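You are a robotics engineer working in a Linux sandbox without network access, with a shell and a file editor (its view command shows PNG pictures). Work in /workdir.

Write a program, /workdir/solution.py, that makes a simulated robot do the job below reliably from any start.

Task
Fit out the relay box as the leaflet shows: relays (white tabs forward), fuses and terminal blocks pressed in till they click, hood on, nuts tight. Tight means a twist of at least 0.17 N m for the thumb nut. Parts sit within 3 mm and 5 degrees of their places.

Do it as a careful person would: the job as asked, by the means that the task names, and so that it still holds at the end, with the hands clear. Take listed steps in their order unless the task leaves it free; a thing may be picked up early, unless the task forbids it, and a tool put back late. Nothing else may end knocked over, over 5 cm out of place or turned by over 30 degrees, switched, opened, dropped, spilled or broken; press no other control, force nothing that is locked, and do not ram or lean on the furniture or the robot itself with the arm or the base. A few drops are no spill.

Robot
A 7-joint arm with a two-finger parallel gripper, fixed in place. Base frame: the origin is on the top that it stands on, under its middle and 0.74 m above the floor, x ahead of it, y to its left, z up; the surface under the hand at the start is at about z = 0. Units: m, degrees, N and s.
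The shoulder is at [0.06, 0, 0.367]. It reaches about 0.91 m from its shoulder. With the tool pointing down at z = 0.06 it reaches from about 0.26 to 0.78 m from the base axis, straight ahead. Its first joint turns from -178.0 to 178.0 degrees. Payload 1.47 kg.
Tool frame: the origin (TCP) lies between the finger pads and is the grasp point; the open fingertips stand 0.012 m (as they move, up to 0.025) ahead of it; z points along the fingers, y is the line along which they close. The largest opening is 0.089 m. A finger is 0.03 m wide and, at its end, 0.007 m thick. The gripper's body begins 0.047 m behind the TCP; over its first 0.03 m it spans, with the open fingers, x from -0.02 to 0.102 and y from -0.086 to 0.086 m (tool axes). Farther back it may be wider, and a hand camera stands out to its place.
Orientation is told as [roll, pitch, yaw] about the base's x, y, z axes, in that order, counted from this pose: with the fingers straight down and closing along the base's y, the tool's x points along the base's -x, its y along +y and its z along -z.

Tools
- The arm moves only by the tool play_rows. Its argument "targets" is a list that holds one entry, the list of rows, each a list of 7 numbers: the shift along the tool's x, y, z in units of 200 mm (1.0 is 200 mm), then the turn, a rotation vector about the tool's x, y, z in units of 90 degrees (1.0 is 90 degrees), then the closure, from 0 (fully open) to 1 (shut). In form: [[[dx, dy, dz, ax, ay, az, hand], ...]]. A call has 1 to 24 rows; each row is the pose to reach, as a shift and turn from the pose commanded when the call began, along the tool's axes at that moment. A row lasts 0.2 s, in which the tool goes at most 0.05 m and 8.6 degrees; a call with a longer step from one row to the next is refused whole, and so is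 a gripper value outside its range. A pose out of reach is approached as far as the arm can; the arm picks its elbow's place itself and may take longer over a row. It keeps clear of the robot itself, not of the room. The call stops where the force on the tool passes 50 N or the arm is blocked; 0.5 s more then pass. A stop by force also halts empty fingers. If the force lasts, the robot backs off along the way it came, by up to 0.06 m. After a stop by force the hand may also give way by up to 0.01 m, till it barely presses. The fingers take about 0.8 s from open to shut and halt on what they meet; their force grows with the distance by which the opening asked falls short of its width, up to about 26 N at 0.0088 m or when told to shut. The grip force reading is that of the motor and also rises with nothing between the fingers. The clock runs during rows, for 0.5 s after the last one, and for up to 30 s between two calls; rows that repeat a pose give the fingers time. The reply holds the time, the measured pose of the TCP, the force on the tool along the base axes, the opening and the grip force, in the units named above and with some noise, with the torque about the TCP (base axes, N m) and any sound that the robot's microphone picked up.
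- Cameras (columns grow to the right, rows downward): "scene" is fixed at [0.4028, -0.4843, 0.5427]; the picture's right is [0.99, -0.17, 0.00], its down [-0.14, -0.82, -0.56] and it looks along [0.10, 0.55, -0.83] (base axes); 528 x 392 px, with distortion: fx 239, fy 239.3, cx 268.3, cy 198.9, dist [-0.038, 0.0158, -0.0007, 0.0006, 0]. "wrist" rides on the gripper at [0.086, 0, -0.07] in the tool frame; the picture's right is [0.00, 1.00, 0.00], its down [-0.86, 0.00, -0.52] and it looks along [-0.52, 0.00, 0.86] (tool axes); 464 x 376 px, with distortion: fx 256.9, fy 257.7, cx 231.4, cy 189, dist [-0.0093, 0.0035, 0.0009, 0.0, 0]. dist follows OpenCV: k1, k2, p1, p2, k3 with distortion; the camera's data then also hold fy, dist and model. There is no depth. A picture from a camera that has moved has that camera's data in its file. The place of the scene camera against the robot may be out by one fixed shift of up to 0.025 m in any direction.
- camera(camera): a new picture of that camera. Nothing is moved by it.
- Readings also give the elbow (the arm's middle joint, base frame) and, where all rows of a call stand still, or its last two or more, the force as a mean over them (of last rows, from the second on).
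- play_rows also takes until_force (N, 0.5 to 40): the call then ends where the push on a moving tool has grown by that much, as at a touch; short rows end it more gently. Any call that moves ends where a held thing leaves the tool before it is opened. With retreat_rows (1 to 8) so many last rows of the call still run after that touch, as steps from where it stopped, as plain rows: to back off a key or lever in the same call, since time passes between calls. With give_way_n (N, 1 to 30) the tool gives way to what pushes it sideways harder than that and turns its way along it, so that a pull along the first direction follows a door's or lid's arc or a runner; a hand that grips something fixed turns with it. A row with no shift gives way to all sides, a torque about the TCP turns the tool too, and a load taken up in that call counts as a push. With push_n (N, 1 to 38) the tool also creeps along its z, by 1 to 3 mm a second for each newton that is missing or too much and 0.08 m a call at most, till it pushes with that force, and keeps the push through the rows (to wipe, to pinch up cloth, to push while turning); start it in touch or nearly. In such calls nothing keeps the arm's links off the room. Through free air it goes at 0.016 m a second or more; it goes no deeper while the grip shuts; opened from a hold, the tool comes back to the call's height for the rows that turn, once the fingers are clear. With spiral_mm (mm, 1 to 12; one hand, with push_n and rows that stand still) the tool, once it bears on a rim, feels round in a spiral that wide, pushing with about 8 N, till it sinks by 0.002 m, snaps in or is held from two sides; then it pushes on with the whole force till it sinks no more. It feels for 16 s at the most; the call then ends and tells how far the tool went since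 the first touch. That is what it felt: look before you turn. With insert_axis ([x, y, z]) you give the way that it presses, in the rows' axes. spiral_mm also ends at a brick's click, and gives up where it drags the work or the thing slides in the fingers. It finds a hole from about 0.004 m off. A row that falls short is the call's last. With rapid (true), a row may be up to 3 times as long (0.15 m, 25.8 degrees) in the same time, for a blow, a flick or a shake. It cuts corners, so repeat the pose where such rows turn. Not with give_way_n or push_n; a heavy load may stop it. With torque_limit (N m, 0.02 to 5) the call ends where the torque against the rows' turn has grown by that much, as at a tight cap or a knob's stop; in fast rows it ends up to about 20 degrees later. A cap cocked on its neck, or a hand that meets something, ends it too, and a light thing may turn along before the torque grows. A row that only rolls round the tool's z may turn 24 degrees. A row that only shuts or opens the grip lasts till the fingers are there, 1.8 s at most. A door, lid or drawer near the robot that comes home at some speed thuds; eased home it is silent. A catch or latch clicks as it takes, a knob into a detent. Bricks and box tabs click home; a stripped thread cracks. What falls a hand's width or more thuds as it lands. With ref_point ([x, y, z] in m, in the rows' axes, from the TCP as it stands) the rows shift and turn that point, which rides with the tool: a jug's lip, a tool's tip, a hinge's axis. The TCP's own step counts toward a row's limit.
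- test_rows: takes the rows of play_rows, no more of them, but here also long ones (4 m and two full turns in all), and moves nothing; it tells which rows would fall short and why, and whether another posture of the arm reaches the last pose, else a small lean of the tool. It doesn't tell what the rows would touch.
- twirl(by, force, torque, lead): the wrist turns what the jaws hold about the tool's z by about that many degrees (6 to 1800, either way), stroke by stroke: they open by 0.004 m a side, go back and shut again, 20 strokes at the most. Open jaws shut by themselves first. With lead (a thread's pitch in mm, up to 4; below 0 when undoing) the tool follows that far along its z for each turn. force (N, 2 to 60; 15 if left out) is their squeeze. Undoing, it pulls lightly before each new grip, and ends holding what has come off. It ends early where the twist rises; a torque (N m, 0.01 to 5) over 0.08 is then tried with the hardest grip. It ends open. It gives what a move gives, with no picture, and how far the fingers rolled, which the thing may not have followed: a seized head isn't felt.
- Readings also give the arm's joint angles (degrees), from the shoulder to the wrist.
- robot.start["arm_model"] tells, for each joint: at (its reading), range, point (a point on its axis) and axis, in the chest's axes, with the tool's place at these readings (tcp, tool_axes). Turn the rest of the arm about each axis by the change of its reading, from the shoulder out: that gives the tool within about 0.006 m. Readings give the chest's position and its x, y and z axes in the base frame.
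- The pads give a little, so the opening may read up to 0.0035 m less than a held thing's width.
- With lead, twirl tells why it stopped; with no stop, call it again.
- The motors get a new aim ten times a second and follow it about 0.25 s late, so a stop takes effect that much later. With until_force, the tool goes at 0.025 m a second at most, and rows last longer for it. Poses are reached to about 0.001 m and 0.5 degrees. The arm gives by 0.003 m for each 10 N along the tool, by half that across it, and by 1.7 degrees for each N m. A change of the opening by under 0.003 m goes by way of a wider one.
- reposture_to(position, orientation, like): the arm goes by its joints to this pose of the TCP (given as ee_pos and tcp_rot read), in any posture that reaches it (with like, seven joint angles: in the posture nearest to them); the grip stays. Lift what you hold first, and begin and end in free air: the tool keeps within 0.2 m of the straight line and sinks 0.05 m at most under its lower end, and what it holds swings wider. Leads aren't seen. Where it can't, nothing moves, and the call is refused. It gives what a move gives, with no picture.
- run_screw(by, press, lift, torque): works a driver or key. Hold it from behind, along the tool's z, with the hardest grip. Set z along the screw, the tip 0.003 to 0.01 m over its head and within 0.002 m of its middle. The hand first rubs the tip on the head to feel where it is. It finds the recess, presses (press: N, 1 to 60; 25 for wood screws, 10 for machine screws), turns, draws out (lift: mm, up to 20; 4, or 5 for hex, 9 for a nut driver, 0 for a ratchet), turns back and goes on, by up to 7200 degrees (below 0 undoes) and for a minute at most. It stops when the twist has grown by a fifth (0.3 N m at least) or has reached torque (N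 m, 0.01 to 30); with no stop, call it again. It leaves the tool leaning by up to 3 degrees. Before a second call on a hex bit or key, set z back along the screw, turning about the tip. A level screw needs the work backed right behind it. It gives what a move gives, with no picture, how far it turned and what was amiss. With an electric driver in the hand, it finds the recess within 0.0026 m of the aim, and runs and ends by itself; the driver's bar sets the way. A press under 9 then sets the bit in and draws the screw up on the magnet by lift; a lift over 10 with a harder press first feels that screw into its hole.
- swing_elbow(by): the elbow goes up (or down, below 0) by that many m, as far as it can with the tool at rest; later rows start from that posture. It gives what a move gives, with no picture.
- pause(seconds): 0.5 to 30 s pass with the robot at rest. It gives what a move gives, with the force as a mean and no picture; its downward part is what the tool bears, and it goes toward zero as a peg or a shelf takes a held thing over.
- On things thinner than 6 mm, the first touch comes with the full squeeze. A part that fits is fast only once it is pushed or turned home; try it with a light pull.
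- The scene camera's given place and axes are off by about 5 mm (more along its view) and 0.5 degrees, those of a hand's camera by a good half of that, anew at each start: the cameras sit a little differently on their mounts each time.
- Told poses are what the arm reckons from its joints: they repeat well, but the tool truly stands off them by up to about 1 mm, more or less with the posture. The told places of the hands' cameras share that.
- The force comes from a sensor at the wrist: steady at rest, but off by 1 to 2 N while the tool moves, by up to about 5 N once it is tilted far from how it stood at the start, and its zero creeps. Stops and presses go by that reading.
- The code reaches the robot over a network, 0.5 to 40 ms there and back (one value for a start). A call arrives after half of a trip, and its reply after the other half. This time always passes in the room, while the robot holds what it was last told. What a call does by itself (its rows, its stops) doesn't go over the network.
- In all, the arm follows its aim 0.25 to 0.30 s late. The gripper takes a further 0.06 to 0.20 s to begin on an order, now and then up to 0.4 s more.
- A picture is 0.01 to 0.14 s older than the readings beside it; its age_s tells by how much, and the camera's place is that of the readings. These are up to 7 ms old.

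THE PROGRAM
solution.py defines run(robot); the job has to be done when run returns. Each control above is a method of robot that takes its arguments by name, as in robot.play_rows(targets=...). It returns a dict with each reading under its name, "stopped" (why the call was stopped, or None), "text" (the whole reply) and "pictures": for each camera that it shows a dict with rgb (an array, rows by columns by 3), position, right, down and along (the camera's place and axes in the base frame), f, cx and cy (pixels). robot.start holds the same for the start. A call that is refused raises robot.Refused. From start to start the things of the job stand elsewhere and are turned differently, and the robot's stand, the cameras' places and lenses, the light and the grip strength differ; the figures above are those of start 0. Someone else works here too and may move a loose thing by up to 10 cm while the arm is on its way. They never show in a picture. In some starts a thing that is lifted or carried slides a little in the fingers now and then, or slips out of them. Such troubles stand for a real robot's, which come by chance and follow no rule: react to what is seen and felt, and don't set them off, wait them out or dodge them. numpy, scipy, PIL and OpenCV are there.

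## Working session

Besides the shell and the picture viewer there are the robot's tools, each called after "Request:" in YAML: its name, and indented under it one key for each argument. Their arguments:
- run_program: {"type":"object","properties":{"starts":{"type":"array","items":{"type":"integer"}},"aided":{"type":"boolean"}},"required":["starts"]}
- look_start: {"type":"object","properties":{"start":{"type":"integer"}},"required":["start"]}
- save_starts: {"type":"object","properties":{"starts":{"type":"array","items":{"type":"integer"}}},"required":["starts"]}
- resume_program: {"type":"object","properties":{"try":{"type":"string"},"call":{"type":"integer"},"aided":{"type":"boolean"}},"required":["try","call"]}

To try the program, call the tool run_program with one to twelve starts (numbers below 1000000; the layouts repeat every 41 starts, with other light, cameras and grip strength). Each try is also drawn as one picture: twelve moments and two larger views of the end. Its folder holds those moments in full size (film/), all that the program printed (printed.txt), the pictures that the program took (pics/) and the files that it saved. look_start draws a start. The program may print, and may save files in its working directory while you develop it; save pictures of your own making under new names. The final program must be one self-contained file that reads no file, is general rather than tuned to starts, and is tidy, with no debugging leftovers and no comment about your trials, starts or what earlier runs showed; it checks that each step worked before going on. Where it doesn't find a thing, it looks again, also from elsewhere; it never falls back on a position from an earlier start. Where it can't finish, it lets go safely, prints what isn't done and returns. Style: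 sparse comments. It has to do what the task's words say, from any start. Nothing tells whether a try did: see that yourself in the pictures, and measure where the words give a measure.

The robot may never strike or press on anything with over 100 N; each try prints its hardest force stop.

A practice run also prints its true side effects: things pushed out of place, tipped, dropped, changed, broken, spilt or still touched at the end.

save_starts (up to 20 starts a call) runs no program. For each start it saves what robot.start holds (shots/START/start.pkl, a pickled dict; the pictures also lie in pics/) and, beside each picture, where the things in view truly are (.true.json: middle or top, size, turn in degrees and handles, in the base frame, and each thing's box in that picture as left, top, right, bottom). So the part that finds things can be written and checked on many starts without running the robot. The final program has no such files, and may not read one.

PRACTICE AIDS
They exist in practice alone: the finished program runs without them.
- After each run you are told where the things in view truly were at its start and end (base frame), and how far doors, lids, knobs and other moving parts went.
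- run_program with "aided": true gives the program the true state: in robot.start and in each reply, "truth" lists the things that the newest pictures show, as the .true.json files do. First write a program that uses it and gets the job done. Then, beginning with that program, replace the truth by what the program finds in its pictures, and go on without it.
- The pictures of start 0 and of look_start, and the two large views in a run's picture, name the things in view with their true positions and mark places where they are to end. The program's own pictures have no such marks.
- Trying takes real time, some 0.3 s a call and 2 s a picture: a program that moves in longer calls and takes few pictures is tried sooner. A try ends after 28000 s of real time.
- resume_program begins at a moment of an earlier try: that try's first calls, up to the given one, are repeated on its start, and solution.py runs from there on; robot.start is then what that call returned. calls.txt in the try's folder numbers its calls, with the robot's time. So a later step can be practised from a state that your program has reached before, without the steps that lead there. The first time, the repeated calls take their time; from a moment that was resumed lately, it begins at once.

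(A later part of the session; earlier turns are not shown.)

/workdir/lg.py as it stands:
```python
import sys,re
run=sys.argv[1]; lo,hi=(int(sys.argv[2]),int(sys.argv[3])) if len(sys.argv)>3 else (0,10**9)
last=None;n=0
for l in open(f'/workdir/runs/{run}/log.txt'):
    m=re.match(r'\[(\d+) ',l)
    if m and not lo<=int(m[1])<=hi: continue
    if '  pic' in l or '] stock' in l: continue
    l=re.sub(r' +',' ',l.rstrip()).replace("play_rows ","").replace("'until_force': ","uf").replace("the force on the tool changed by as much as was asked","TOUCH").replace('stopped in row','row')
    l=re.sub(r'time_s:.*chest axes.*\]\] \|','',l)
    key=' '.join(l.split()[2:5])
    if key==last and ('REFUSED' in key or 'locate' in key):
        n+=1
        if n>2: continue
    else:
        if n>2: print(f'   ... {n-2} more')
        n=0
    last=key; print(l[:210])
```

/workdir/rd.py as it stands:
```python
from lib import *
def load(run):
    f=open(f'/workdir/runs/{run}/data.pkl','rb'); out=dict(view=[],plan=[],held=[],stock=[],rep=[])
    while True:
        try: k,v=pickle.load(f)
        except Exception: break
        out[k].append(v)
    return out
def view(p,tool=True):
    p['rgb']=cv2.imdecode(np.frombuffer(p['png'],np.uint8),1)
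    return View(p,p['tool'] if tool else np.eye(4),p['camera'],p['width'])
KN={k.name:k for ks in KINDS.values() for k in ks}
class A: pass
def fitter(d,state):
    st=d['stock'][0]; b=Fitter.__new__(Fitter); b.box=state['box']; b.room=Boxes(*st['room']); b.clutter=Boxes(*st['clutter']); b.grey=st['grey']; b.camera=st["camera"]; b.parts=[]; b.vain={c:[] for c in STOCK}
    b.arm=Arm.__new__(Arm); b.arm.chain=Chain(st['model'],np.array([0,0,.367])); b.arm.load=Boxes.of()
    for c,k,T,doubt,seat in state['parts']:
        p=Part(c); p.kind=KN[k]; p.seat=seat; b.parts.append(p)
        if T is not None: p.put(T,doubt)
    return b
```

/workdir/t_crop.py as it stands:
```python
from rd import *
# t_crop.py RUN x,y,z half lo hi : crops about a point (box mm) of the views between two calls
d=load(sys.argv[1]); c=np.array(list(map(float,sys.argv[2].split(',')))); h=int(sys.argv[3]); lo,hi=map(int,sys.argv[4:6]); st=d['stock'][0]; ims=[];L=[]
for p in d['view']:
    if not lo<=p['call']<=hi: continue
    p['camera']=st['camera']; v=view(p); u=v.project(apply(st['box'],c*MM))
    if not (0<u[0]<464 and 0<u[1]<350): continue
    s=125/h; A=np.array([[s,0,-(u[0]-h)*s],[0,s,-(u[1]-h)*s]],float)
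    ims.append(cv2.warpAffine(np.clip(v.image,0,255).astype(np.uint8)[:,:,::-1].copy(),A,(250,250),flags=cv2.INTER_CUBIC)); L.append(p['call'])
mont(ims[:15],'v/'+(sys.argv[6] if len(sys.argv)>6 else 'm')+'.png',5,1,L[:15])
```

Request:
run_program:
  starts: [99,100,102,112,106,118,122,117,111,121,104,96]

```text
start 99: the program ran to its end; ended at 1438 s after 653 calls; force stops 0; side effects: none; picture: runs/020_start99/film.png
truly, at the start (base frame, m): clear hood middle [0.311, 0.205, 0.044], turned -45.0 degrees; blue relay middle [0.589, -0.226, 0.026], turned -34.0 degrees; orange relay middle [0.704, -0.112, 0.026], turned 138.0 degrees; orange relay middle [0.541, -0.302, 0.026], turned -148.0 degrees; blue relay middle [0.568, -0.093, 0.026], turned -134.0 degrees; red fuse middle [0.47, -0.233, 0.013], turned 169.0 degrees; yellow fuse middle [0.733, -0.267, 0.013], turned 150.0 degrees; purple fuse middle [0.738, -0.21, 0.013], turned -69.0 degrees; white fuse middle [0.785, -0.158, 0.013], turned -176.0 degrees; six-way terminal block middle [0.329, -0.147, 0.007], turned -14.0 degrees; three-way terminal block middle [0.662, -0.33, 0.021], turned 98.0 degrees; five-way terminal block middle [0.759, -0.108, 0.021], turned 142.0 degrees; four-way terminal block middle [0.64, -0.264, 0.021], turned 13.0 degrees; thumb nut middle [0.485, 0.146, 0.015], turned -17.0 degrees; thumb nut middle [0.238, 0.013, 0.015], turned 87.0 degrees
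truly, at the end (base frame, m): clear hood middle [0.479, 0.026, 0.063], turned 135.0 degrees; blue relay middle [0.459, 0.083, 0.047], turned -45.0 degrees; orange relay middle [0.484, 0.057, 0.047], turned -45.0 degrees; orange relay middle [0.51, 0.032, 0.047], turned -45.0 degrees; blue relay middle [0.535, 0.006, 0.047], turned -45.0 degrees; red fuse middle [0.426, 0.051, 0.044], turned 135.0 degrees; yellow fuse middle [0.452, 0.025, 0.044], turned 135.0 degrees; purple fuse middle [0.477, -0.001, 0.044], turned -45.0 degrees; white fuse middle [0.502, -0.026, 0.044], turned -45.0 degrees; six-way terminal block middle [0.376, 0.03, 0.042], turned 135.0 degrees; three-way terminal block middle [0.413, -0.008, 0.042], turned 135.0 degrees; five-way terminal block middle [0.449, -0.044, 0.042], turned 135.0 degrees; four-way terminal block middle [0.485, -0.08, 0.042], turned -45.0 degrees; thumb nut middle [0.54, -0.035, 0.082], turned 20.0 degrees; thumb nut middle [0.417, 0.088, 0.082], turned 42.0 degrees; relay box base middle [0.466, 0.014, 0.047], turned -45.0 degrees
[34] blue relay: it slipped out of the fingers
[144] orange relay: the held thing left the tool; the commanded pose is now the measured one
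[547] hood: it would not go on
[621] black nut: the held thing left the tool; the commanded pose is now the measured one
[653] The relay box is fitted out.

start 100: the program ran to its end; ended at 1097 s after 479 calls; force stops 0; side effects: none; picture: runs/020_start100/film.png
truly, at the start (base frame, m): clear hood middle [0.404, -0.08, 0.044], turned -78.0 degrees; blue relay middle [0.447, -0.594, 0.026], turned -158.0 degrees; orange relay middle [0.236, -0.229, 0.026], turned -81.0 degrees; orange relay middle [0.365, -0.548, 0.026], turned 77.0 degrees; blue relay middle [0.215, -0.547, 0.026], turned 87.0 degrees; red fuse middle [0.19, -0.326, 0.013], turned 13.0 degrees; yellow fuse middle [0.163, -0.538, 0.013], turned 107.0 degrees; purple fuse middle [0.169, -0.408, 0.013], turned -90.0 degrees; white fuse middle [0.162, -0.587, 0.013], turned -70.0 degrees; six-way terminal block middle [0.238, -0.697, 0.021], turned 88.0 degrees; three-way terminal block middle [0.447, -0.552, 0.021], turned -26.0 degrees; five-way terminal block middle [0.286, -0.521, 0.021], turned -11.0 degrees; four-way terminal block middle [0.183, -0.28, 0.021], turned -82.0 degrees; thumb nut middle [0.273, -0.085, 0.015], turned -100.0 degrees; thumb nut middle [0.189, -0.224, 0.015], turned 84.0 degrees; relay box base middle [0.34, -0.32, 0.047], turned -90.0 degrees
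truly, at the end (base frame, m): clear hood middle [0.357, -0.32, 0.063], turned -90.0 degrees; blue relay middle [0.383, -0.266, 0.047], turned -90.0 degrees; orange relay middle [0.383, -0.302, 0.047], turned -90.0 degrees; orange relay middle [0.383, -0.338, 0.047], turned -90.0 degrees; blue relay middle [0.383, -0.374, 0.047], turned -90.0 degrees; red fuse middle [0.337, -0.266, 0.044], turned -90.0 degrees; yellow fuse middle [0.337, -0.302, 0.044], turned -90.0 degrees; purple fuse middle [0.337, -0.338, 0.044], turned -90.0 degrees; white fuse middle [0.337, -0.374, 0.044], turned -90.0 degrees; six-way terminal block middle [0.287, -0.245, 0.042], turned 90.0 degrees; three-way terminal block middle [0.287, -0.298, 0.042], turned -89.0 degrees; five-way terminal block middle [0.287, -0.349, 0.042], turned -90.0 degrees; four-way terminal block middle [0.287, -0.4, 0.042], turned -90.0 degrees; thumb nut middle [0.357, -0.407, 0.082], turned 147.0 degrees; thumb nut middle [0.357, -0.233, 0.082], turned 52.0 degrees; relay box base middle [0.34, -0.32, 0.047], turned -90.0 degrees
[479] The relay box is fitted out.

start 102: the program ran to its end; ended at 6 s after 1 calls; force stops 0; side effects: none; picture: runs/020_start102/film.png
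truly, at the start (base frame, m): clear hood middle [0.375, -0.043, 0.044], turned -103.0 degrees; blue relay middle [0.439, -0.68, 0.026], turned 60.0 degrees; orange relay middle [0.511, -0.57, 0.008], turned 163.0 degrees; orange relay middle [0.275, -0.614, 0.026], turned -11.0 degrees; blue relay middle [0.269, -0.52, 0.026], turned -29.0 degrees; red fuse middle [0.46, -0.512, 0.013], turned -170.0 degrees; yellow fuse middle [0.463, -0.359, 0.013], turned -146.0 degrees; purple fuse middle [0.064, -0.48, 0.005], turned -35.0 degrees; white fuse middle [0.127, -0.24, 0.005], turned -177.0 degrees; six-way terminal block middle [0.191, -0.401, 0.021], turned 69.0 degrees; three-way terminal block middle [0.307, -0.672, 0.021], turned 34.0 degrees; five-way terminal block middle [0.352, -0.52, 0.015], turned -55.0 degrees; four-way terminal block middle [0.243, -0.681, 0.021], turned -178.0 degrees; thumb nut middle [0.182, -0.304, 0.015], turned -135.0 degrees; thumb nut middle [0.212, -0.19, 0.015], turned 26.0 degrees; relay box leaflet middle [0.588, -0.32, 0.133], turned -90.0 degrees
truly, at the end (base frame, m): clear hood middle [0.375, -0.043, 0.044], turned -103.0 degrees; blue relay middle [0.439, -0.68, 0.026], turned 60.0 degrees; orange relay middle [0.511, -0.57, 0.008], turned 163.0 degrees; orange relay middle [0.275, -0.614, 0.026], turned -11.0 degrees; blue relay middle [0.269, -0.52, 0.026], turned -29.0 degrees; red fuse middle [0.46, -0.512, 0.013], turned -170.0 degrees; yellow fuse middle [0.463, -0.359, 0.013], turned -146.0 degrees; purple fuse middle [0.064, -0.48, 0.005], turned -35.0 degrees; white fuse middle [0.127, -0.24, 0.005], turned -177.0 degrees; six-way terminal block middle [0.191, -0.401, 0.021], turned 69.0 degrees;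 three-way terminal block middle [0.307, -0.672, 0.021], turned 34.0 degrees; five-way terminal block middle [0.352, -0.52, 0.015], turned -55.0 degrees; four-way terminal block middle [0.243, -0.681, 0.021], turned -178.0 degrees; thumb nut middle [0.182, -0.304, 0.015], turned -135.0 degrees; thumb nut middle [0.212, -0.19, 0.015], turned 26.0 degrees; relay box leaflet middle [0.588, -0.32, 0.133], turned -90.0 degrees
[0] Stopped: no place to look from
[1] Not fitted: hood, blue relay, blue relay, orange relay, orange relay, 6-way block, 6-way block, 6-way block, 6-way block, red fuse, yellow fuse, purple fuse, black nut, black nut, white fuse

start 112: the program ran to its end; ended at 1326 s after 624 calls; force stops 0; side effects: none; picture: runs/020_start112/film.png
truly, at the start (base frame, m): clear hood middle [0.365, 0.025, 0.044], turned -90.0 degrees; blue relay middle [0.19, -0.493, 0.026], turned 168.0 degrees; orange relay middle [0.365, -0.63, 0.018], turned -6.0 degrees; orange relay middle [0.467, -0.558, 0.026], turned 116.0 degrees; blue relay middle [0.331, -0.567, 0.019], turned 56.0 degrees; red fuse middle [0.369, -0.572, 0.013], turned 2.0 degrees; yellow fuse middle [0.415, -0.61, 0.013], turned 16.0 degrees; purple fuse middle [0.296, -0.606, 0.013], turned -4.0 degrees; white fuse middle [0.459, -0.136, 0.013], turned -63.0 degrees; six-way terminal block middle [0.162, -0.39, 0.021], turned 126.0 degrees; three-way terminal block middle [0.315, -0.406, 0.021], turned -8.0 degrees; five-way terminal block middle [0.464, -0.365, 0.021], turned -44.0 degrees; four-way terminal block middle [0.453, -0.487, 0.021], turned -147.0 degrees; thumb nut middle [0.162, -0.138, 0.015], turned -98.0 degrees; thumb nut middle [0.273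, 0.033, 0.015], turned 151.0 degrees; relay box base middle [0.34, -0.22, 0.047], turned -90.0 degrees
truly, at the end (base frame, m): clear hood middle [0.357, -0.22, 0.063], turned 90.0 degrees; blue relay middle [0.383, -0.274, 0.047], turned -90.0 degrees; orange relay middle [0.383, -0.238, 0.047], turned -90.0 degrees; orange relay middle [0.383, -0.202, 0.047], turned -90.0 degrees; blue relay middle [0.383, -0.165, 0.047], turned -90.0 degrees; red fuse middle [0.337, -0.166, 0.044], turned -90.0 degrees; yellow fuse middle [0.337, -0.202, 0.044], turned -90.0 degrees; purple fuse middle [0.337, -0.238, 0.044], turned -90.0 degrees; white fuse middle [0.337, -0.274, 0.044], turned -90.0 degrees; six-way terminal block middle [0.287, -0.145, 0.042], turned 90.0 degrees; three-way terminal block middle [0.287, -0.198, 0.042], turned -90.0 degrees; five-way terminal block middle [0.287, -0.249, 0.042], turned 90.0 degrees; four-way terminal block middle [0.287, -0.3, 0.042], turned 90.0 degrees; thumb nut middle [0.357, -0.307, 0.082], turned -13.0 degrees; thumb nut middle [0.357, -0.133, 0.082], turned 58.0 degrees; relay box base middle [0.34, -0.22, 0.047], turned -90.0 degrees
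[624] The relay box is fitted out.

start 106: the program ran to its end; ended at 6 s after 1 calls; force stops 0; side effects: none; picture: runs/020_start106/film.png
truly, at the start (base frame, m): clear hood middle [0.311, 0.205, 0.044], turned -45.0 degrees; blue relay middle [0.819, -0.173, 0.026], turned -160.0 degrees; orange relay middle [0.331, -0.089, 0.026], turned -25.0 degrees; orange relay middle [0.53, 0.112, 0.026], turned -104.0 degrees; blue relay middle [0.819, -0.092, 0.018], turned -22.0 degrees; red fuse middle [0.71, -0.236, 0.013], turned -164.0 degrees; yellow fuse middle [0.568, -0.182, 0.013], turned -64.0 degrees; purple fuse middle [0.56, -0.105, 0.017], turned -50.0 degrees; white fuse middle [0.533, -0.157, 0.013], turned -127.0 degrees; six-way terminal block middle [0.716, -0.282, 0.021], turned 46.0 degrees; three-way terminal block middle [0.208, -0.03, 0.013], turned -71.0 degrees; five-way terminal block middle [0.776, -0.139, 0.021], turned 155.0 degrees; four-way terminal block middle [0.603, 0.04, 0.021], turned 49.0 degrees; thumb nut middle [0.274, 0.047, 0.015], turned 21.0 degrees; thumb nut middle [0.316, 0.018, 0.015], turned -43.0 degrees; relay box leaflet middle [0.642, 0.189, 0.133], turned -45.0 degrees
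truly, at the end (base frame, m): clear hood middle [0.311, 0.205, 0.044], turned -45.0 degrees; blue relay middle [0.819, -0.173, 0.026], turned -160.0 degrees; orange relay middle [0.331, -0.089, 0.026], turned -25.0 degrees; orange relay middle [0.53, 0.112, 0.026], turned -104.0 degrees; blue relay middle [0.819, -0.092, 0.018], turned -22.0 degrees; red fuse middle [0.71, -0.236, 0.013], turned -164.0 degrees; yellow fuse middle [0.568, -0.182, 0.013], turned -64.0 degrees; purple fuse middle [0.56, -0.105, 0.017], turned -50.0 degrees; white fuse middle [0.533, -0.157, 0.013], turned -127.0 degrees; six-way terminal block middle [0.716, -0.282, 0.021], turned 46.0 degrees; three-way terminal block middle [0.208, -0.03, 0.013], turned -71.0 degrees; five-way terminal block middle [0.776, -0.139, 0.021], turned 155.0 degrees; four-way terminal block middle [0.603, 0.04, 0.021], turned 49.0 degrees; thumb nut middle [0.274, 0.047, 0.015], turned 21.0 degrees; thumb nut middle [0.316, 0.018, 0.015], turned -43.0 degrees; relay box leaflet middle [0.642, 0.189, 0.133], turned -45.0 degrees
[0] Stopped: no place to look from
[1] Not fitted: hood, blue relay, blue relay, orange relay, orange relay, 6-way block, 6-way block, 6-way block, 6-way block, red fuse, yellow fuse, purple fuse, black nut, black nut, white fuse

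start 118: the program ran to its end; ended at 1316 s after 609 calls; force stops 0; side effects: none; picture: runs/020_start118/film.png
truly, at the start (base frame, m): clear hood middle [0.311, 0.205, 0.044], turned -45.0 degrees; blue relay middle [0.642, -0.003, 0.026], turned -17.0 degrees; orange relay middle [0.474, 0.153, 0.026], turned 159.0 degrees; orange relay middle [0.696, -0.35, 0.014], turned -76.0 degrees; blue relay middle [0.778, -0.134, 0.026], turned 22.0 degrees; red fuse middle [0.686, -0.291, 0.013], turned -11.0 degrees; yellow fuse middle [0.531, -0.381, 0.005], turned -109.0 degrees; purple fuse middle [0.723, -0.235, 0.013], turned 97.0 degrees; white fuse middle [0.381, -0.051, 0.013], turned 114.0 degrees; six-way terminal block middle [0.617, -0.237, 0.021], turned 95.0 degrees; three-way terminal block middle [0.621, -0.064, 0.022], turned -146.0 degrees; five-way terminal block middle [0.578, 0.049, 0.021], turned 155.0 degrees; four-way terminal block middle [0.407, -0.121, 0.021], turned -58.0 degrees; thumb nut middle [0.224, 0.018, 0.015], turned 168.0 degrees; thumb nut middle [0.532, 0.114, 0.015], turned 97.0 degrees
truly, at the end (base frame, m): clear hood middle [0.479, 0.026, 0.063], turned -45.0 degrees; blue relay middle [0.459, 0.082, 0.047], turned -45.0 degrees; orange relay middle [0.484, 0.057, 0.047], turned -45.0 degrees; orange relay middle [0.51, 0.031, 0.047], turned -45.0 degrees; blue relay middle [0.535, 0.006, 0.047], turned -45.0 degrees; red fuse middle [0.427, 0.05, 0.044], turned -45.0 degrees; yellow fuse middle [0.452, 0.025, 0.044], turned -45.0 degrees; purple fuse middle [0.477, -0.001, 0.044], turned -45.0 degrees; white fuse middle [0.503, -0.026, 0.044], turned -45.0 degrees; six-way terminal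 block middle [0.376, 0.03, 0.042], turned 135.0 degrees; three-way terminal block middle [0.413, -0.008, 0.042], turned 135.0 degrees; five-way terminal block middle [0.449, -0.044, 0.042], turned 135.0 degrees; four-way terminal block middle [0.485, -0.08, 0.042], turned -45.0 degrees; thumb nut middle [0.417, 0.088, 0.082], turned -179.0 degrees; thumb nut middle [0.54, -0.036, 0.082], turned 164.0 degrees; relay box base middle [0.467, 0.014, 0.047], turned -45.0 degrees
[70] blue relay: the held thing left the tool; the commanded pose is now the measured one
[509] hood: the held thing left the tool; the commanded pose is now the measured one
[549] black nut: the fingers met something
[609] The relay box is fitted out.

start 122: the program ran to its end; ended at 1289 s after 614 calls; force stops 0; side effects: none; picture: runs/020_start122/film.png
truly, at the start (base frame, m): clear hood middle [0.404, 0.13, 0.044], turned -98.0 degrees; blue relay middle [0.117, -0.371, 0.014], turned 97.0 degrees; orange relay middle [0.33, -0.258, 0.026], turned -121.0 degrees; orange relay middle [0.415, -0.532, 0.018], turned 26.0 degrees; blue relay middle [0.111, -0.293, 0.018], turned -180.0 degrees; red fuse middle [0.284, -0.529, 0.01], turned 82.0 degrees; yellow fuse middle [0.475, -0.392, 0.013], turned 92.0 degrees; purple fuse middle [0.323, -0.412, 0.013], turned -89.0 degrees; white fuse middle [0.304, -0.467, 0.013], turned 118.0 degrees; six-way terminal block middle [0.461, -0.291, 0.021], turned 12.0 degrees; three-way terminal block middle [0.185, -0.127, 0.021], turned 139.0 degrees; five-way terminal block middle [0.339, -0.555, 0.007], turned -16.0 degrees; four-way terminal block middle [0.282, -0.427, 0.021], turned -125.0 degrees; thumb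 nut middle [0.206, -0.211, 0.015], turned 17.0 degrees; thumb nut middle [0.201, -0.039, 0.015], turned -43.0 degrees; relay box leaflet middle [0.588, -0.12, 0.133], turned -90.0 degrees
truly, at the end (base frame, m): clear hood middle [0.357, -0.12, 0.063], turned 90.0 degrees; blue relay middle [0.383, -0.066, 0.047], turned -90.0 degrees; orange relay middle [0.383, -0.102, 0.047], turned -90.0 degrees; orange relay middle [0.383, -0.138, 0.047], turned -90.0 degrees; blue relay middle [0.383, -0.174, 0.047], turned -90.0 degrees; red fuse middle [0.337, -0.066, 0.044], turned 90.0 degrees; yellow fuse middle [0.337, -0.102, 0.044], turned 90.0 degrees; purple fuse middle [0.336, -0.138, 0.044], turned -90.0 degrees; white fuse middle [0.337, -0.174, 0.044], turned 90.0 degrees; six-way terminal block middle [0.287, -0.045, 0.042], turned -90.0 degrees; three-way terminal block middle [0.287, -0.098, 0.042], turned 90.0 degrees; five-way terminal block middle [0.287, -0.149, 0.042], turned -90.0 degrees; four-way terminal block middle [0.287, -0.2, 0.042], turned -90.0 degrees; thumb nut middle [0.357, -0.207, 0.082], turned -2.0 degrees; thumb nut middle [0.357, -0.033, 0.082], turned 49.0 degrees; relay box base middle [0.34, -0.12, 0.047], turned -90.0 degrees
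[614] The relay box is fitted out.

start 117: the program ran to its end; ended at 1093 s after 483 calls; force stops 0; side effects: none; picture: runs/020_start117/film.png
truly, at the start (base frame, m): clear hood middle [0.24, 0.276, 0.044], turned -45.0 degrees; blue relay middle [0.676, -0.025, 0.026], turned 85.0 degrees; orange relay middle [0.604, -0.255, 0.026], turned 37.0 degrees; orange relay middle [0.586, -0.192, 0.026], turned -137.0 degrees; blue relay middle [0.412, -0.152, 0.026], turned -71.0 degrees; red fuse middle [0.553, -0.096, 0.013], turned 130.0 degrees; yellow fuse middle [0.622, -0.155, 0.017], turned 141.0 degrees; purple fuse middle [0.475, -0.241, 0.013], turned 26.0 degrees; white fuse middle [0.466, -0.075, 0.013], turned -99.0 degrees; six-way terminal block middle [0.671, -0.197, 0.021], turned 53.0 degrees; three-way terminal block middle [0.252, 0.018, 0.021], turned -97.0 degrees; five-way terminal block middle [0.72, -0.124, 0.021], turned 31.0 degrees; four-way terminal block middle [0.275, -0.133, 0.013], turned 53.0 degrees; thumb nut middle [0.203, 0.08, 0.015], turned 164.0 degrees; thumb nut middle [0.168, 0.125, 0.015], turned 133.0 degrees; address label middle [0.66, -0.358, 0.075], turned -45.0 degrees
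truly, at the end (base frame, m): clear hood middle [0.408, 0.096, 0.063], turned 135.0 degrees; blue relay middle [0.388, 0.153, 0.047], turned -45.0 degrees; orange relay middle [0.439, 0.102, 0.047], turned -45.0 degrees; orange relay middle [0.414, 0.127, 0.047], turned -45.0 degrees; blue relay middle [0.465, 0.077, 0.047], turned -45.0 degrees; red fuse middle [0.356, 0.121, 0.044], turned -45.0 degrees; yellow fuse middle [0.381, 0.095, 0.044], turned -45.0 degrees; purple fuse middle [0.407, 0.07, 0.044], turned -45.0 degrees; white fuse middle [0.432, 0.044, 0.044], turned -45.0 degrees; six-way terminal block middle [0.305, 0.1, 0.042], turned -45.0 degrees; three-way terminal block middle [0.343, 0.063, 0.042], turned -45.0 degrees; five-way terminal block middle [0.379, 0.026, 0.042], turned -45.0 degrees; four-way terminal block middle [0.415, -0.01, 0.042], turned -45.0 degrees; thumb nut middle [0.346, 0.158, 0.082], turned 142.0 degrees; thumb nut middle [0.469, 0.035, 0.082], turned -29.0 degrees; relay box base middle [0.396, 0.084, 0.047], turned -45.0 degrees
[421] black nut: it is no longer where it was
[483] The relay box is fitted out.

start 111: the program ran to its end; ended at 1289 s after 578 calls; force stops 0; side effects: none; picture: runs/020_start111/film.png
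truly, at the start (base frame, m): clear hood middle [0.326, 0.241, 0.044], turned 151.0 degrees; blue relay middle [0.619, 0.029, 0.026], turned 54.0 degrees; orange relay middle [0.356, -0.142, 0.018], turned 175.0 degrees; orange relay middle [0.612, -0.317, 0.026], turned 48.0 degrees; blue relay middle [0.709, -0.245, 0.026], turned -5.0 degrees; red fuse middle [0.357, -0.22, 0.005], turned 162.0 degrees; yellow fuse middle [0.485, 0.166, 0.013], turned -83.0 degrees; purple fuse middle [0.774, -0.168, 0.013], turned 82.0 degrees; white fuse middle [0.697, -0.307, 0.013], turned 96.0 degrees; six-way terminal block middle [0.72, -0.057, 0.021], turned -39.0 degrees; three-way terminal block middle [0.332, 0.066, 0.021], turned -111.0 degrees; five-way terminal block middle [0.419, -0.107, 0.021], turned -121.0 degrees; four-way terminal block middle [0.823, -0.188, 0.021], turned -67.0 degrees; thumb nut middle [0.284, -0.143, 0.007], turned -177.0 degrees; thumb nut middle [0.317, 0.014, 0.015], turned -42.0 degrees; relay kit board middle [0.453, 0.0, 0.009], turned -45.0 degrees
truly, at the end (base frame, m): clear hood middle [0.478, 0.026, 0.063], turned 135.0 degrees; blue relay middle [0.459, 0.082, 0.047], turned -45.0 degrees; orange relay middle [0.484, 0.057, 0.047], turned -45.0 degrees; orange relay middle [0.51, 0.031, 0.047], turned -45.0 degrees; blue relay middle [0.535, 0.006, 0.047], turned -45.0 degrees; red fuse middle [0.426, 0.05, 0.044], turned -45.0 degrees; yellow fuse middle [0.451, 0.024, 0.044], turned -45.0 degrees; purple fuse middle [0.477, -0.001, 0.044], turned -45.0 degrees; white fuse middle [0.503, -0.026, 0.044], turned -45.0 degrees; six-way terminal block middle [0.376, 0.029, 0.042], turned 135.0 degrees; three-way terminal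 block middle [0.413, -0.008, 0.042], turned 135.0 degrees; five-way terminal block middle [0.449, -0.044, 0.042], turned 135.0 degrees; four-way terminal block middle [0.486, -0.08, 0.042], turned -45.0 degrees; thumb nut middle [0.417, 0.087, 0.082], turned -135.0 degrees; thumb nut middle [0.54, -0.036, 0.082], turned -72.0 degrees; relay box base middle [0.466, 0.014, 0.047], turned -45.0 degrees
[372] 6-way block: it would not click in
[413] 4-way block: it would not click in
[578] The relay box is fitted out.

start 121: the program ran to its end; ended at 1163 s after 507 calls; force stops 0; side effects: none; picture: runs/020_start121/film.png
truly, at the start (base frame, m): clear hood middle [0.311, 0.205, 0.044], turned -45.0 degrees; blue relay middle [0.352, -0.173, 0.014], turned 98.0 degrees; orange relay middle [0.348, -0.1, 0.026], turned 95.0 degrees; orange relay middle [0.657, -0.009, 0.026], turned 31.0 degrees; blue relay middle [0.526, 0.109, 0.026], turned -138.0 degrees; red fuse middle [0.58, -0.311, 0.013], turned 18.0 degrees; yellow fuse middle [0.676, -0.293, 0.013], turned -31.0 degrees; purple fuse middle [0.42, -0.295, 0.005], turned -56.0 degrees; white fuse middle [0.79, -0.157, 0.013], turned -134.0 degrees; six-way terminal block middle [0.651, -0.153, 0.021], turned -72.0 degrees; three-way terminal block middle [0.326, -0.045, 0.021], turned -20.0 degrees; five-way terminal block middle [0.515, -0.247, 0.021], turned -125.0 degrees; four-way terminal block middle [0.482, -0.238, 0.021], turned 45.0 degrees; thumb nut middle [0.44, -0.144, 0.015], turned 59.0 degrees; thumb nut middle [0.247, 0.077, 0.015], turned 158.0 degrees; relay box base middle [0.467, 0.014, 0.047], turned -45.0 degrees
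truly, at the end (base frame, m): clear hood middle [0.479, 0.025, 0.063], turned -45.0 degrees; blue relay middle [0.536, 0.006, 0.047], turned -45.0 degrees; orange relay middle [0.51, 0.031, 0.047], turned -45.0 degrees; orange relay middle [0.485, 0.057, 0.047], turned -45.0 degrees; blue relay middle [0.459, 0.082, 0.047], turned -45.0 degrees; red fuse middle [0.427, 0.05, 0.044], turned -45.0 degrees; yellow fuse middle [0.452, 0.025, 0.044], turned -45.0 degrees; purple fuse middle [0.478, -0.001, 0.044], turned -45.0 degrees; white fuse middle [0.503, -0.026, 0.044], turned -45.0 degrees; six-way terminal block middle [0.376, 0.03, 0.042], turned -45.0 degrees; three-way terminal block middle [0.414, -0.008, 0.042], turned -45.0 degrees; five-way terminal block middle [0.45, -0.044, 0.042], turned 135.0 degrees; four-way terminal block middle [0.486, -0.08, 0.042], turned -45.0 degrees; thumb nut middle [0.54, -0.036, 0.082], turned 71.0 degrees; thumb nut middle [0.417, 0.087, 0.082], turned -146.0 degrees; relay box base middle [0.467, 0.014, 0.047], turned -45.0 degrees
[507] The relay box is fitted out.

start 104: the program ran to its end; ended at 1188 s after 561 calls; force stops 0; side effects: none; picture: runs/020_start104/film.png
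truly, at the start (base frame, m): clear hood middle [0.075, 0.365, 0.044], turned 0.0 degrees; blue relay middle [0.443, 0.46, 0.026], turned 73.0 degrees; orange relay middle [0.223, 0.451, 0.026], turned -168.0 degrees; orange relay middle [0.67, 0.271, 0.026], turned 81.0 degrees; blue relay middle [0.712, 0.45, 0.026], turned -135.0 degrees; red fuse middle [0.412, 0.234, 0.013], turned 40.0 degrees; yellow fuse middle [0.597, 0.279, 0.013], turned 11.0 degrees; purple fuse middle [0.522, 0.434, 0.013], turned -176.0 degrees; white fuse middle [0.545, 0.202, 0.013], turned 61.0 degrees; six-way terminal block middle [0.64, 0.419, 0.021], turned 171.0 degrees; three-way terminal block middle [0.177, 0.274, 0.021], turned 61.0 degrees; five-way terminal block middle [0.711, 0.195, 0.021], turned 26.0 degrees; four-way terminal block middle [0.596, 0.369, 0.021], turned -153.0 degrees; thumb nut middle [0.17, 0.214, 0.015], turned 58.0 degrees; thumb nut middle [0.047, 0.46, 0.015], turned -129.0 degrees; relay kit board middle [0.32, 0.32, 0.009], turned 0.0 degrees
truly, at the end (base frame, m): clear hood middle [0.321, 0.357, 0.063], turned 0.0 degrees; blue relay middle [0.375, 0.382, 0.047], turned 0.0 degrees; orange relay middle [0.303, 0.382, 0.047], turned 0.0 degrees; orange relay middle [0.339, 0.382, 0.047], turned 0.0 degrees; blue relay middle [0.267, 0.382, 0.047], turned 0.0 degrees; red fuse middle [0.266, 0.337, 0.044], turned 0.0 degrees; yellow fuse middle [0.302, 0.337, 0.044], turned 0.0 degrees; purple fuse middle [0.338, 0.337, 0.044], turned 0.0 degrees; white fuse middle [0.374, 0.337, 0.044], turned 0.0 degrees; six-way terminal block middle [0.245, 0.287, 0.042], turned -180.0 degrees; three-way terminal block middle [0.298, 0.286, 0.042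], turned 0.0 degrees; five-way terminal block middle [0.349, 0.286, 0.042], turned 0.0 degrees; four-way terminal block middle [0.4, 0.286, 0.042], turned 180.0 degrees; thumb nut middle [0.233, 0.357, 0.082], turned 87.0 degrees; thumb nut middle [0.407, 0.356, 0.082], turned -178.0 degrees; relay box base middle [0.32, 0.339, 0.047], turned 0.0 degrees
[561] The relay box is fitted out.

start 96: the program ran to its end; ended at 1511 s after 669 calls; force stops 0; side effects: none; picture: runs/020_start96/film.png
truly, at the start (base frame, m): clear hood middle [0.402, 0.672, 0.044], turned 89.0 degrees; blue relay middle [0.223, -0.029, 0.018], turned -91.0 degrees; orange relay middle [0.451, 0.424, 0.026], turned -152.0 degrees; orange relay middle [0.474, 0.019, 0.026], turned -113.0 degrees; blue relay middle [0.492, 0.106, 0.018], turned 22.0 degrees; red fuse middle [0.394, 0.039, 0.013], turned -149.0 degrees; yellow fuse middle [0.152, 0.513, 0.01], turned 5.0 degrees; purple fuse middle [0.183, 0.115, 0.013], turned 95.0 degrees; white fuse middle [0.193, 0.395, 0.013], turned -118.0 degrees; six-way terminal block middle [0.095, 0.284, 0.013], turned -45.0 degrees; three-way terminal block middle [0.21, 0.283, 0.021], turned -15.0 degrees; five-way terminal block middle [0.233, 0.099, 0.021], turned -91.0 degrees; four-way terminal block middle [0.459, 0.151, 0.021], turned 94.0 degrees; thumb nut middle [0.213, 0.595, 0.015], turned 61.0 degrees; thumb nut middle [0.091, 0.358, 0.007], turned -107.0 degrees; relay box base middle [0.34, 0.38, 0.047], turned -90.0 degrees
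truly, at the end (base frame, m): clear hood middle [0.357, 0.379, 0.063], turned 90.0 degrees; blue relay middle [0.383, 0.434, 0.047], turned -90.0 degrees; orange relay middle [0.383, 0.398, 0.047], turned -90.0 degrees; orange relay middle [0.383, 0.362, 0.047], turned -90.0 degrees; blue relay middle [0.383, 0.326, 0.047], turned -90.0 degrees; red fuse middle [0.337, 0.434, 0.044], turned -90.0 degrees; yellow fuse middle [0.338, 0.398, 0.044], turned -90.0 degrees; purple fuse middle [0.337, 0.362, 0.044], turned -90.0 degrees; white fuse middle [0.338, 0.326, 0.044], turned -90.0 degrees; six-way terminal block middle [0.287, 0.455, 0.042], turned -90.0 degrees; three-way terminal block middle [0.287, 0.402, 0.042], turned 90.0 degrees; five-way terminal block middle [0.287, 0.351, 0.042], turned 90.0 degrees; four-way terminal block middle [0.287, 0.3, 0.042], turned 90.0 degrees; thumb nut middle [0.357, 0.467, 0.082], turned 28.0 degrees; thumb nut middle [0.357, 0.293, 0.082], turned -161.0 degrees; relay box base middle [0.34, 0.38, 0.047], turned -90.0 degrees
[145] red fuse: the fingers met something
[158] red fuse: the fingers met something
[170] red fuse: the fingers met something
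[182] red fuse: the fingers met something
[352] white fuse: no clear way
[669] The relay box is fitted out.
```

Request:
save_starts:
  starts: [102,106]

```text
shots/102: start.pkl, pics/000_scene.true.json, pics/000_wrist.true.json
shots/106: start.pkl, pics/000_scene.true.json, pics/000_wrist.true.json
```

```bash
cd /workdir; cat runs/020_start102/log.txt runs/020_start106/log.txt; for r in runs/020_*; do echo $r $(grep -c REFUSED $r/log.txt) $(grep -c "swing False" $r/log.txt) $(tail -1 $r/log.txt | cut -c1-40); done; grep -h "REFUSED\|swing False" runs/020_*/log.txt | sed 's/reposture_to it found no way there; nothing moved//; s/  */ /g'
```

```text
[0 0s] PRINT Stopped: no place to look from
[1 6s]      play_rows {'until_force': 8} [-251.7  125.6  276.8] F [0.2 0.  0. ] w88.9    
[1 6s] PRINT Not fitted: hood, blue relay, blue relay, orange relay, orange relay, 6-way block, 6-way block, 6-way block, 6-way block, red fuse, yellow fuse, purple fuse, black nut, black nut, white fuse
[1 6s] END cpu 6 ['hood', 'blue relay', 'blue relay', 'orange relay', 'orange relay', '6-way block', '6-way block', '6-way block', '6-way block', 'red fuse', 'yellow fuse', 'purple fuse', 'black nut', 'black nut', 'white fuse']
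[0 0s] PRINT Stopped: no place to look from
[1 6s]      play_rows {'until_force': 8} [-254.6  185.8  302.3] F [0.  0.3 0. ] w88.8    
[1 6s] PRINT Not fitted: hood, blue relay, blue relay, orange relay, orange relay, 6-way block, 6-way block, 6-way block, 6-way block, red fuse, yellow fuse, purple fuse, black nut, black nut, white fuse
[1 6s] END cpu 6 ['hood', 'blue relay', 'blue relay', 'orange relay', 'orange relay', '6-way block', '6-way block', '6-way block', '6-way block', 'red fuse', 'yellow fuse', 'purple fuse', 'black nut', 'black nut', 'white fuse']
runs/020_start100 0 0 [479 1097s] END cpu 117 []
runs/020_start102 0 0 [1 6s] END cpu 6 ['hood', 'blue relay',
runs/020_start104 0 0 [561 1188s] END cpu 118 []
runs/020_start106 0 0 [1 6s] END cpu 6 ['hood', 'blue relay',
runs/020_start111 1 1 [578 1289s] END cpu 141 []
runs/020_start112 0 0 [624 1326s] END cpu 135 []
runs/020_start117 0 0 [483 1093s] END cpu 117 []
runs/020_start118 0 2 [609 1316s] END cpu 127 []
runs/020_start121 0 0 [507 1163s] END cpu 121 []
runs/020_start122 2 2 [614 1289s] END cpu 133 []
runs/020_start96 4 4 [669 1511s] END cpu 202 []
runs/020_start99 0 2 [653 1438s] END cpu 139 []
[109 192s] REFUSED [-33.5 14.1 -0.9 134.2 -4.5 45.5 -10.9] [-146.5 24.8 78.1 168.9 140.6 35.9 162. ]
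[109 192s] swing False [-34. 14. -1. 134. -4. 46. -11.] [-147. 25. 78. 169. 141. 36. 162.]
[70 131s] swing False [ 2. 32. 1. 108. 0. 40. 24.] [ 9. 14. 3. 142. -2. 24. 58.]
[509 824s] swing False [ 51. -12. -13. 158. -5. 35. 88.] [-12. 5. 15. 139. -2. 37. 50.]
[18 21s] REFUSED [-27.2 17.3 -28.4 113.3 30.8 51.2 -93.7] [ -85.7 -33.9 -2.3 162.6 15.1 78.5 -154. ]
[18 21s] swing False [-27. 17. -28. 113. 31. 51. -94.] [ -86. -34. -2. 163. 15. 79. -154.]
[512 830s] REFUSED [-30.9 -3.8 -2.7 168.9 -0.8 15. 57.1] [-98.7 -8.5 64.8 169.9 7.2 29.5 158. ]
[512 830s] swing False [-31. -4. -3. 169. -1. 15. 57.] [-99. -9. 65. 170. 7. 29. 158.]
[345 620s] REFUSED [105.1 53.3 -61.2 99.5 -78.7 -40.2 23.7] [104.1 39.8 -55.2 101.9 -46.9 -24.4 56.5]
[345 620s] swing False [105. 53. -61. 100. -79. -40. 24.] [104. 40. -55. 102. -47. -24. 56.]
[348 624s] REFUSED [105.2 67.5 -68. 56.3 -82.3 -50.4 39.1] [ 94.1 62.7 -54.4 81.8 -61.9 -29.8 68.7]
[348 624s] swing False [105. 68. -68. 56. -82. -50. 39.] [ 94. 63. -54. 82. -62. -30. 69.]
[351 627s] REFUSED [100.1 65.8 -58.5 71.5 -62.5 -28.5 54.8] [ 86.7 52.7 -55. 88.5 -46.3 -4.1 101.5]
[351 627s] swing False [100. 66. -58. 72. -62. -28. 55.] [ 87. 53. -55. 89. -46. -4. 101.]
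[542 936s] REFUSED [ 58.7 -4.7 -32.5 166.3 -1.8 31.7 8.1] [ 53.7 13. -34.1 155.5 -151.2 -15.5 82. ]
[542 936s] swing False [ 59. -5. -32. 166. -2. 32. 8.] [ 54. 13. -34. 156. -151. -16. 82.]
[144 257s] swing False [ 8. 10. -4. 132. 1. 38. -41.] [ 9. 10. -5. 132. 1. 38. -42.]
[621 1228s] swing False [ 24. 17. -4. 132. 2. 31. 121.] [ -2. 18. -2. 127. 1. 35. 10.]
```

Request:
save_starts:
  starts: [123,124,125,126,127,128,129,130,131,132,133,134,135,136,137,138,139,140,141,142]

```text
shots/123: start.pkl, pics/000_scene.true.json, pics/000_wrist.true.json
shots/124: start.pkl, pics/000_scene.true.json, pics/000_wrist.true.json
shots/125: start.pkl, pics/000_scene.true.json, pics/000_wrist.true.json
shots/126: start.pkl, pics/000_scene.true.json, pics/000_wrist.true.json
shots/127: start.pkl, pics/000_scene.true.json, pics/000_wrist.true.json
shots/128: start.pkl, pics/000_scene.true.json, pics/000_wrist.true.json
shots/129: start.pkl, pics/000_scene.true.json, pics/000_wrist.true.json
shots/130: start.pkl, pics/000_scene.true.json, pics/000_wrist.true.json
shots/131: start.pkl, pics/000_scene.true.json, pics/000_wrist.true.json
shots/132: start.pkl, pics/000_scene.true.json, pics/000_wrist.true.json
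shots/133: start.pkl, pics/000_scene.true.json, pics/000_wrist.true.json
shots/134: start.pkl, pics/000_scene.true.json, pics/000_wrist.true.json
shots/135: start.pkl, pics/000_scene.true.json, pics/000_wrist.true.json
shots/136: start.pkl, pics/000_scene.true.json, pics/000_wrist.true.json
shots/137: start.pkl, pics/000_scene.true.json, pics/000_wrist.true.json
shots/138: start.pkl, pics/000_scene.true.json, pics/000_wrist.true.json
shots/139: start.pkl, pics/000_scene.true.json, pics/000_wrist.true.json
shots/140: start.pkl, pics/000_scene.true.json, pics/000_wrist.true.json
shots/141: start.pkl, pics/000_scene.true.json, pics/000_wrist.true.json
shots/142: start.pkl, pics/000_scene.true.json, pics/000_wrist.true.json
```

Request:
save_starts:
  starts: [143,144,145,146,147,148,149,150,151,152,153,154,155,156,157,158,159,160,161,162]

```text
shots/143: start.pkl, pics/000_scene.true.json, pics/000_wrist.true.json
shots/144: start.pkl, pics/000_scene.true.json, pics/000_wrist.true.json
shots/145: start.pkl, pics/000_scene.true.json, pics/000_wrist.true.json
shots/146: start.pkl, pics/000_scene.true.json, pics/000_wrist.true.json
shots/147: start.pkl, pics/000_scene.true.json, pics/000_wrist.true.json
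shots/148: start.pkl, pics/000_scene.true.json, pics/000_wrist.true.json
shots/149: start.pkl, pics/000_scene.true.json, pics/000_wrist.true.json
shots/150: start.pkl, pics/000_scene.true.json, pics/000_wrist.true.json
shots/151: start.pkl, pics/000_scene.true.json, pics/000_wrist.true.json
shots/152: start.pkl, pics/000_scene.true.json, pics/000_wrist.true.json
shots/153: start.pkl, pics/000_scene.true.json, pics/000_wrist.true.json
shots/154: start.pkl, pics/000_scene.true.json, pics/000_wrist.true.json
shots/155: start.pkl, pics/000_scene.true.json, pics/000_wrist.true.json
shots/156: start.pkl, pics/000_scene.true.json, pics/000_wrist.true.json
shots/157: start.pkl, pics/000_scene.true.json, pics/000_wrist.true.json
shots/158: start.pkl, pics/000_scene.true.json, pics/000_wrist.true.json
shots/159: start.pkl, pics/000_scene.true.json, pics/000_wrist.true.json
shots/160: start.pkl, pics/000_scene.true.json, pics/000_wrist.true.json
shots/161: start.pkl, pics/000_scene.true.json, pics/000_wrist.true.json
shots/162: start.pkl, pics/000_scene.true.json, pics/000_wrist.true.json
```

```bash
cd /workdir; ls shots | tr '\n' ' '; python lg.py 020_start96 130 185 | cut -c1-170;  python lg.py 020_start96 330 362 | cut -c1-170
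```

```text
0 1 10 102 106 11 12 123 124 125 126 127 128 129 13 130 131 132 133 134 135 136 137 138 139 14 140 141 142 143 144 145 146 147 148 149 15 150 151 152 153 154 155 156 157 158 159 16 160 161 162 17 18 19 2 20 21 22 23 24 25 26 27 28 29 3 30 31 32 33 34 35 36 37 38 39 4 40 41 42 5 6 7 8 9 [131 237s] {uf3} [ -40.6 -154.8 43.4] F [-0.4 0.3 0.7] w28.1 row 4: TOUCH; th
[138 245s] locate red fuse q0.66 [ -40.1 -140.2 16.3] lean 78 2 from 2
[138 245s] shown white fuse -0.97 s0.08 [0. 0. 0. 0. 0. 0.]
[138 245s] locate white fuse q0.00 [ 63.6 -200.6 11.2] lean 180 2 from 23
[138 245s] locate white fuse q0.00 [ -8.7 -226.4 19.3] lean 0 1 from 24
[138 245s] locate white fuse q0.49 [-135.8 -187.3 40.2] lean 106 1 from 11
   ... 3 more
[138 245s] PLAN red fuse stand c10 w28+8 tilt 34/45 [ -40.1 -140.2 16.3] -> [165. -20. 28.]
[142 259s] shown red fuse 1.0 s0.62 [ 0.3 0. 0. 0. -0. -0.3]
[144 262s] {uf4} [ -44.5 -147. 44. ] F [-0.4 0. 1.3] w36.5 row 8: TOUCH; th
[145 264s] PRINT red fuse: the fingers met something
[151 270s] locate red fuse q0.82 [ -40.2 -140.2 16.2] lean 77 2 from 0
[151 270s] shown yellow fuse -0.14 s0.47 [0. 0. 0. 0. 0. 0.]
[151 270s] locate yellow fuse q0.00 [-128.7 -181.2 19.1] lean 180 2 from 12
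[151 270s] PLAN red fuse stand c11 w28+8 tilt 37/40 [ -40.2 -140.2 16.2] -> [315. -20. 28.]
[155 281s] shown red fuse 0.99 s0.78 [ 0.6 0.5 -0. 0. 0. 0.4]
[157 284s] {uf4} [ -44.7 -149.6 43.9] F [-0.1 -0.2 0.6] w36.9 row 8: TOUCH; th
[158 286s] PRINT red fuse: the fingers met something
[163 291s] locate red fuse q0.65 [ -40.8 -140.4 15.9] lean 105 2 from 1
[163 291s] PLAN red fuse table c6 w28+8 tilt 8/10 [ -40.8 -140.4 15.9] -> [ -40.1 -140. 14. ]
[167 299s] shown red fuse 0.78 s0.44 [-0.1 -0.3 0. 0. 0. -0.1]
[169 302s] {uf4} [ -44.2 -135.8 39.5] F [0.1 0.1 0.6] w36.1 row 8: TOUCH; th
[170 303s] PRINT red fuse: the fingers met something
[175 309s] locate red fuse q0.81 [ -40.3 -139.7 16.6] lean 77 2 from 1
[175 309s] PLAN red fuse table c6 w28+8 tilt 10/5 [ -40.3 -139.7 16.6] -> [ -40.1 -140. 14. ]
[179 317s] shown red fuse 0.96 s0.81 [-0.1 0. -0. -0. 0. -0. ]
[181 321s] {uf4} [ -44.9 -135.2 40. ] F [-0.3 0.4 0.4] w36.5 row 9: TOUCH; th
[182 322s] PRINT red fuse: the fingers met something
[332 593s] shown white fuse 1.0 s0.53 [-0.2 -0.2 -0. 0. -0. -0.2]
[334 597s] {uf4} [ -5.3 -151.5 38.2] F [-0.4 -0.3 0.1] w36.5
[336 601s] {uf7} [ 2.3 -156.6 76.8] F [-0.4 -0.1 -0.1] w28.1
[336 601s] took w28.1 [-0.5 0. -0.2 -0.1 -0.2 0.1]
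[345 620s] REFUSED reposture_to it found no way there; nothing moved [105.1 53.3 -61.2 99.5 -78.7 -40.2 23.7] [104.1 39.8 -55.2 101.9 -46.9 -24.4 56.5]
[345 620s] swing False [105. 53. -61. 100. -79. -40. 24.] [104. 40. -55. 102. -47. -24. 56.]
[348 624s] REFUSED reposture_to it found no way there; nothing moved [105.2 67.5 -68. 56.3 -82.3 -50.4 39.1] [ 94.1 62.7 -54.4 81.8 -61.9 -29.8 68.7]
[348 624s] swing False [105. 68. -68. 56. -82. -50. 39.] [ 94. 63. -54. 82. -62. -30. 69.]
[351 627s] REFUSED reposture_to it found no way there; nothing moved [100.1 65.8 -58.5 71.5 -62.5 -28.5 54.8] [ 86.7 52.7 -55. 88.5 -46.3 -4.1 101.5]
[351 627s] swing False [100. 66. -58. 72. -62. -28. 55.] [ 87. 53. -55. 89. -46. -4. 101.]
[352 629s] PRINT white fuse: no clear way
[353 630s] pause {'seconds': 1} [-459.2 -55.4 254.8] F [-0.4 -0.2 0.1] w28.1
[355 637s] {uf3} [-160.2 -260.4 30.7] F [0.1 0.3 1. ] w28.1 row 19: TOUCH; t
```

```bash
cd /workdir; export OMP_NUM_THREADS=1 OPENBLAS_NUM_THREADS=1; grep stock runs/020_start96/log.txt | cut -c1-100; python t_crop.py 020_start96 -25,-145,12 60 0 200; python lg.py 020_start96 105 132 | cut -c1-170
```

```text
[18 23s] stock hood [-292.4   62.5   67. ] lean 0
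[18 23s] stock blue relay [274.8 151.7  21.5] lean 0
[18 23s] stock blue relay [ 408.4 -117.    21.5] lean 0
[18 23s] stock orange relay [-44.4 111.3  29.5] lean 0
[18 23s] stock orange relay [360.8 133.9  29.6] lean 0
[18 23s] stock 6-way block [  96.  -245.5   16.1] lean 0
[18 23s] stock 3-way block [  97.  -129.9   24.3] lean 0
[18 23s] stock 5-way block [ 281.5 -107.1   24.7] lean 0
[18 23s] stock 4-way block [229.  119.1  24.4] lean 0
[18 23s] stock red fuse [343.1  51.   13. ] lean 87
[18 23s] stock yellow fuse [-136.4 -185.4   11.1] lean 75
[18 23s] stock purple fuse [ 260.7 -157.    14.1] lean 90
[18 23s] stock black nut [-215.3 -127.1   16.7] lean 0
[18 23s] stock black nut [  21.3 -249.2    9. ] lean 0
[18 23s] stock white fuse [  44.5 -188.6   16.8] lean 98
[107 199s] in hand [0. 0. 0. 0. 0. 0.] w16.0
[109 202s] {uf3} [18.4 43.4 82.5] F [ 0. 0.2 -0.2] w16.0
[110 206s] {'push_n': 25, 'spiral_mm': 4} [17.1 42.9 71.9] F [-0.5 -0.1 0.8] w16.0 row 3: it sank and bears again, or is held from two sides; the c snap [-0.0002, 0.0005,
[117 214s] locate red fuse q0.76 [342.3 50.1 13.3] lean 87 2 from 1
[117 214s] PLAN red fuse table c9 w28+8 tilt 3/0 [342.3 50.1 13.3] -> [ -40.1 -140. 14. ]
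[121 221s] shown red fuse 0.98 s0.70 [ 0. -0.1 -0. -0. -0. -0.2]
[123 225s] {uf4} [349.9 38.6 34.4] F [-0.1 0.2 -0.1] w36.1
[125 228s] {uf7} [349.9 39. 74.6] F [-0.1 0.2 -0.3] w28.1
[125 228s] took w28.1 [-0.3 0. -0.2 0.1 -0.1 0.1]
[129 234s] in hand [0. 0. 0. 0. 0. 0.] w28.1
[131 237s] {uf3} [ -40.6 -154.8 43.4] F [-0.4 0.3 0.7] w28.1 row 4: TOUCH; th
```

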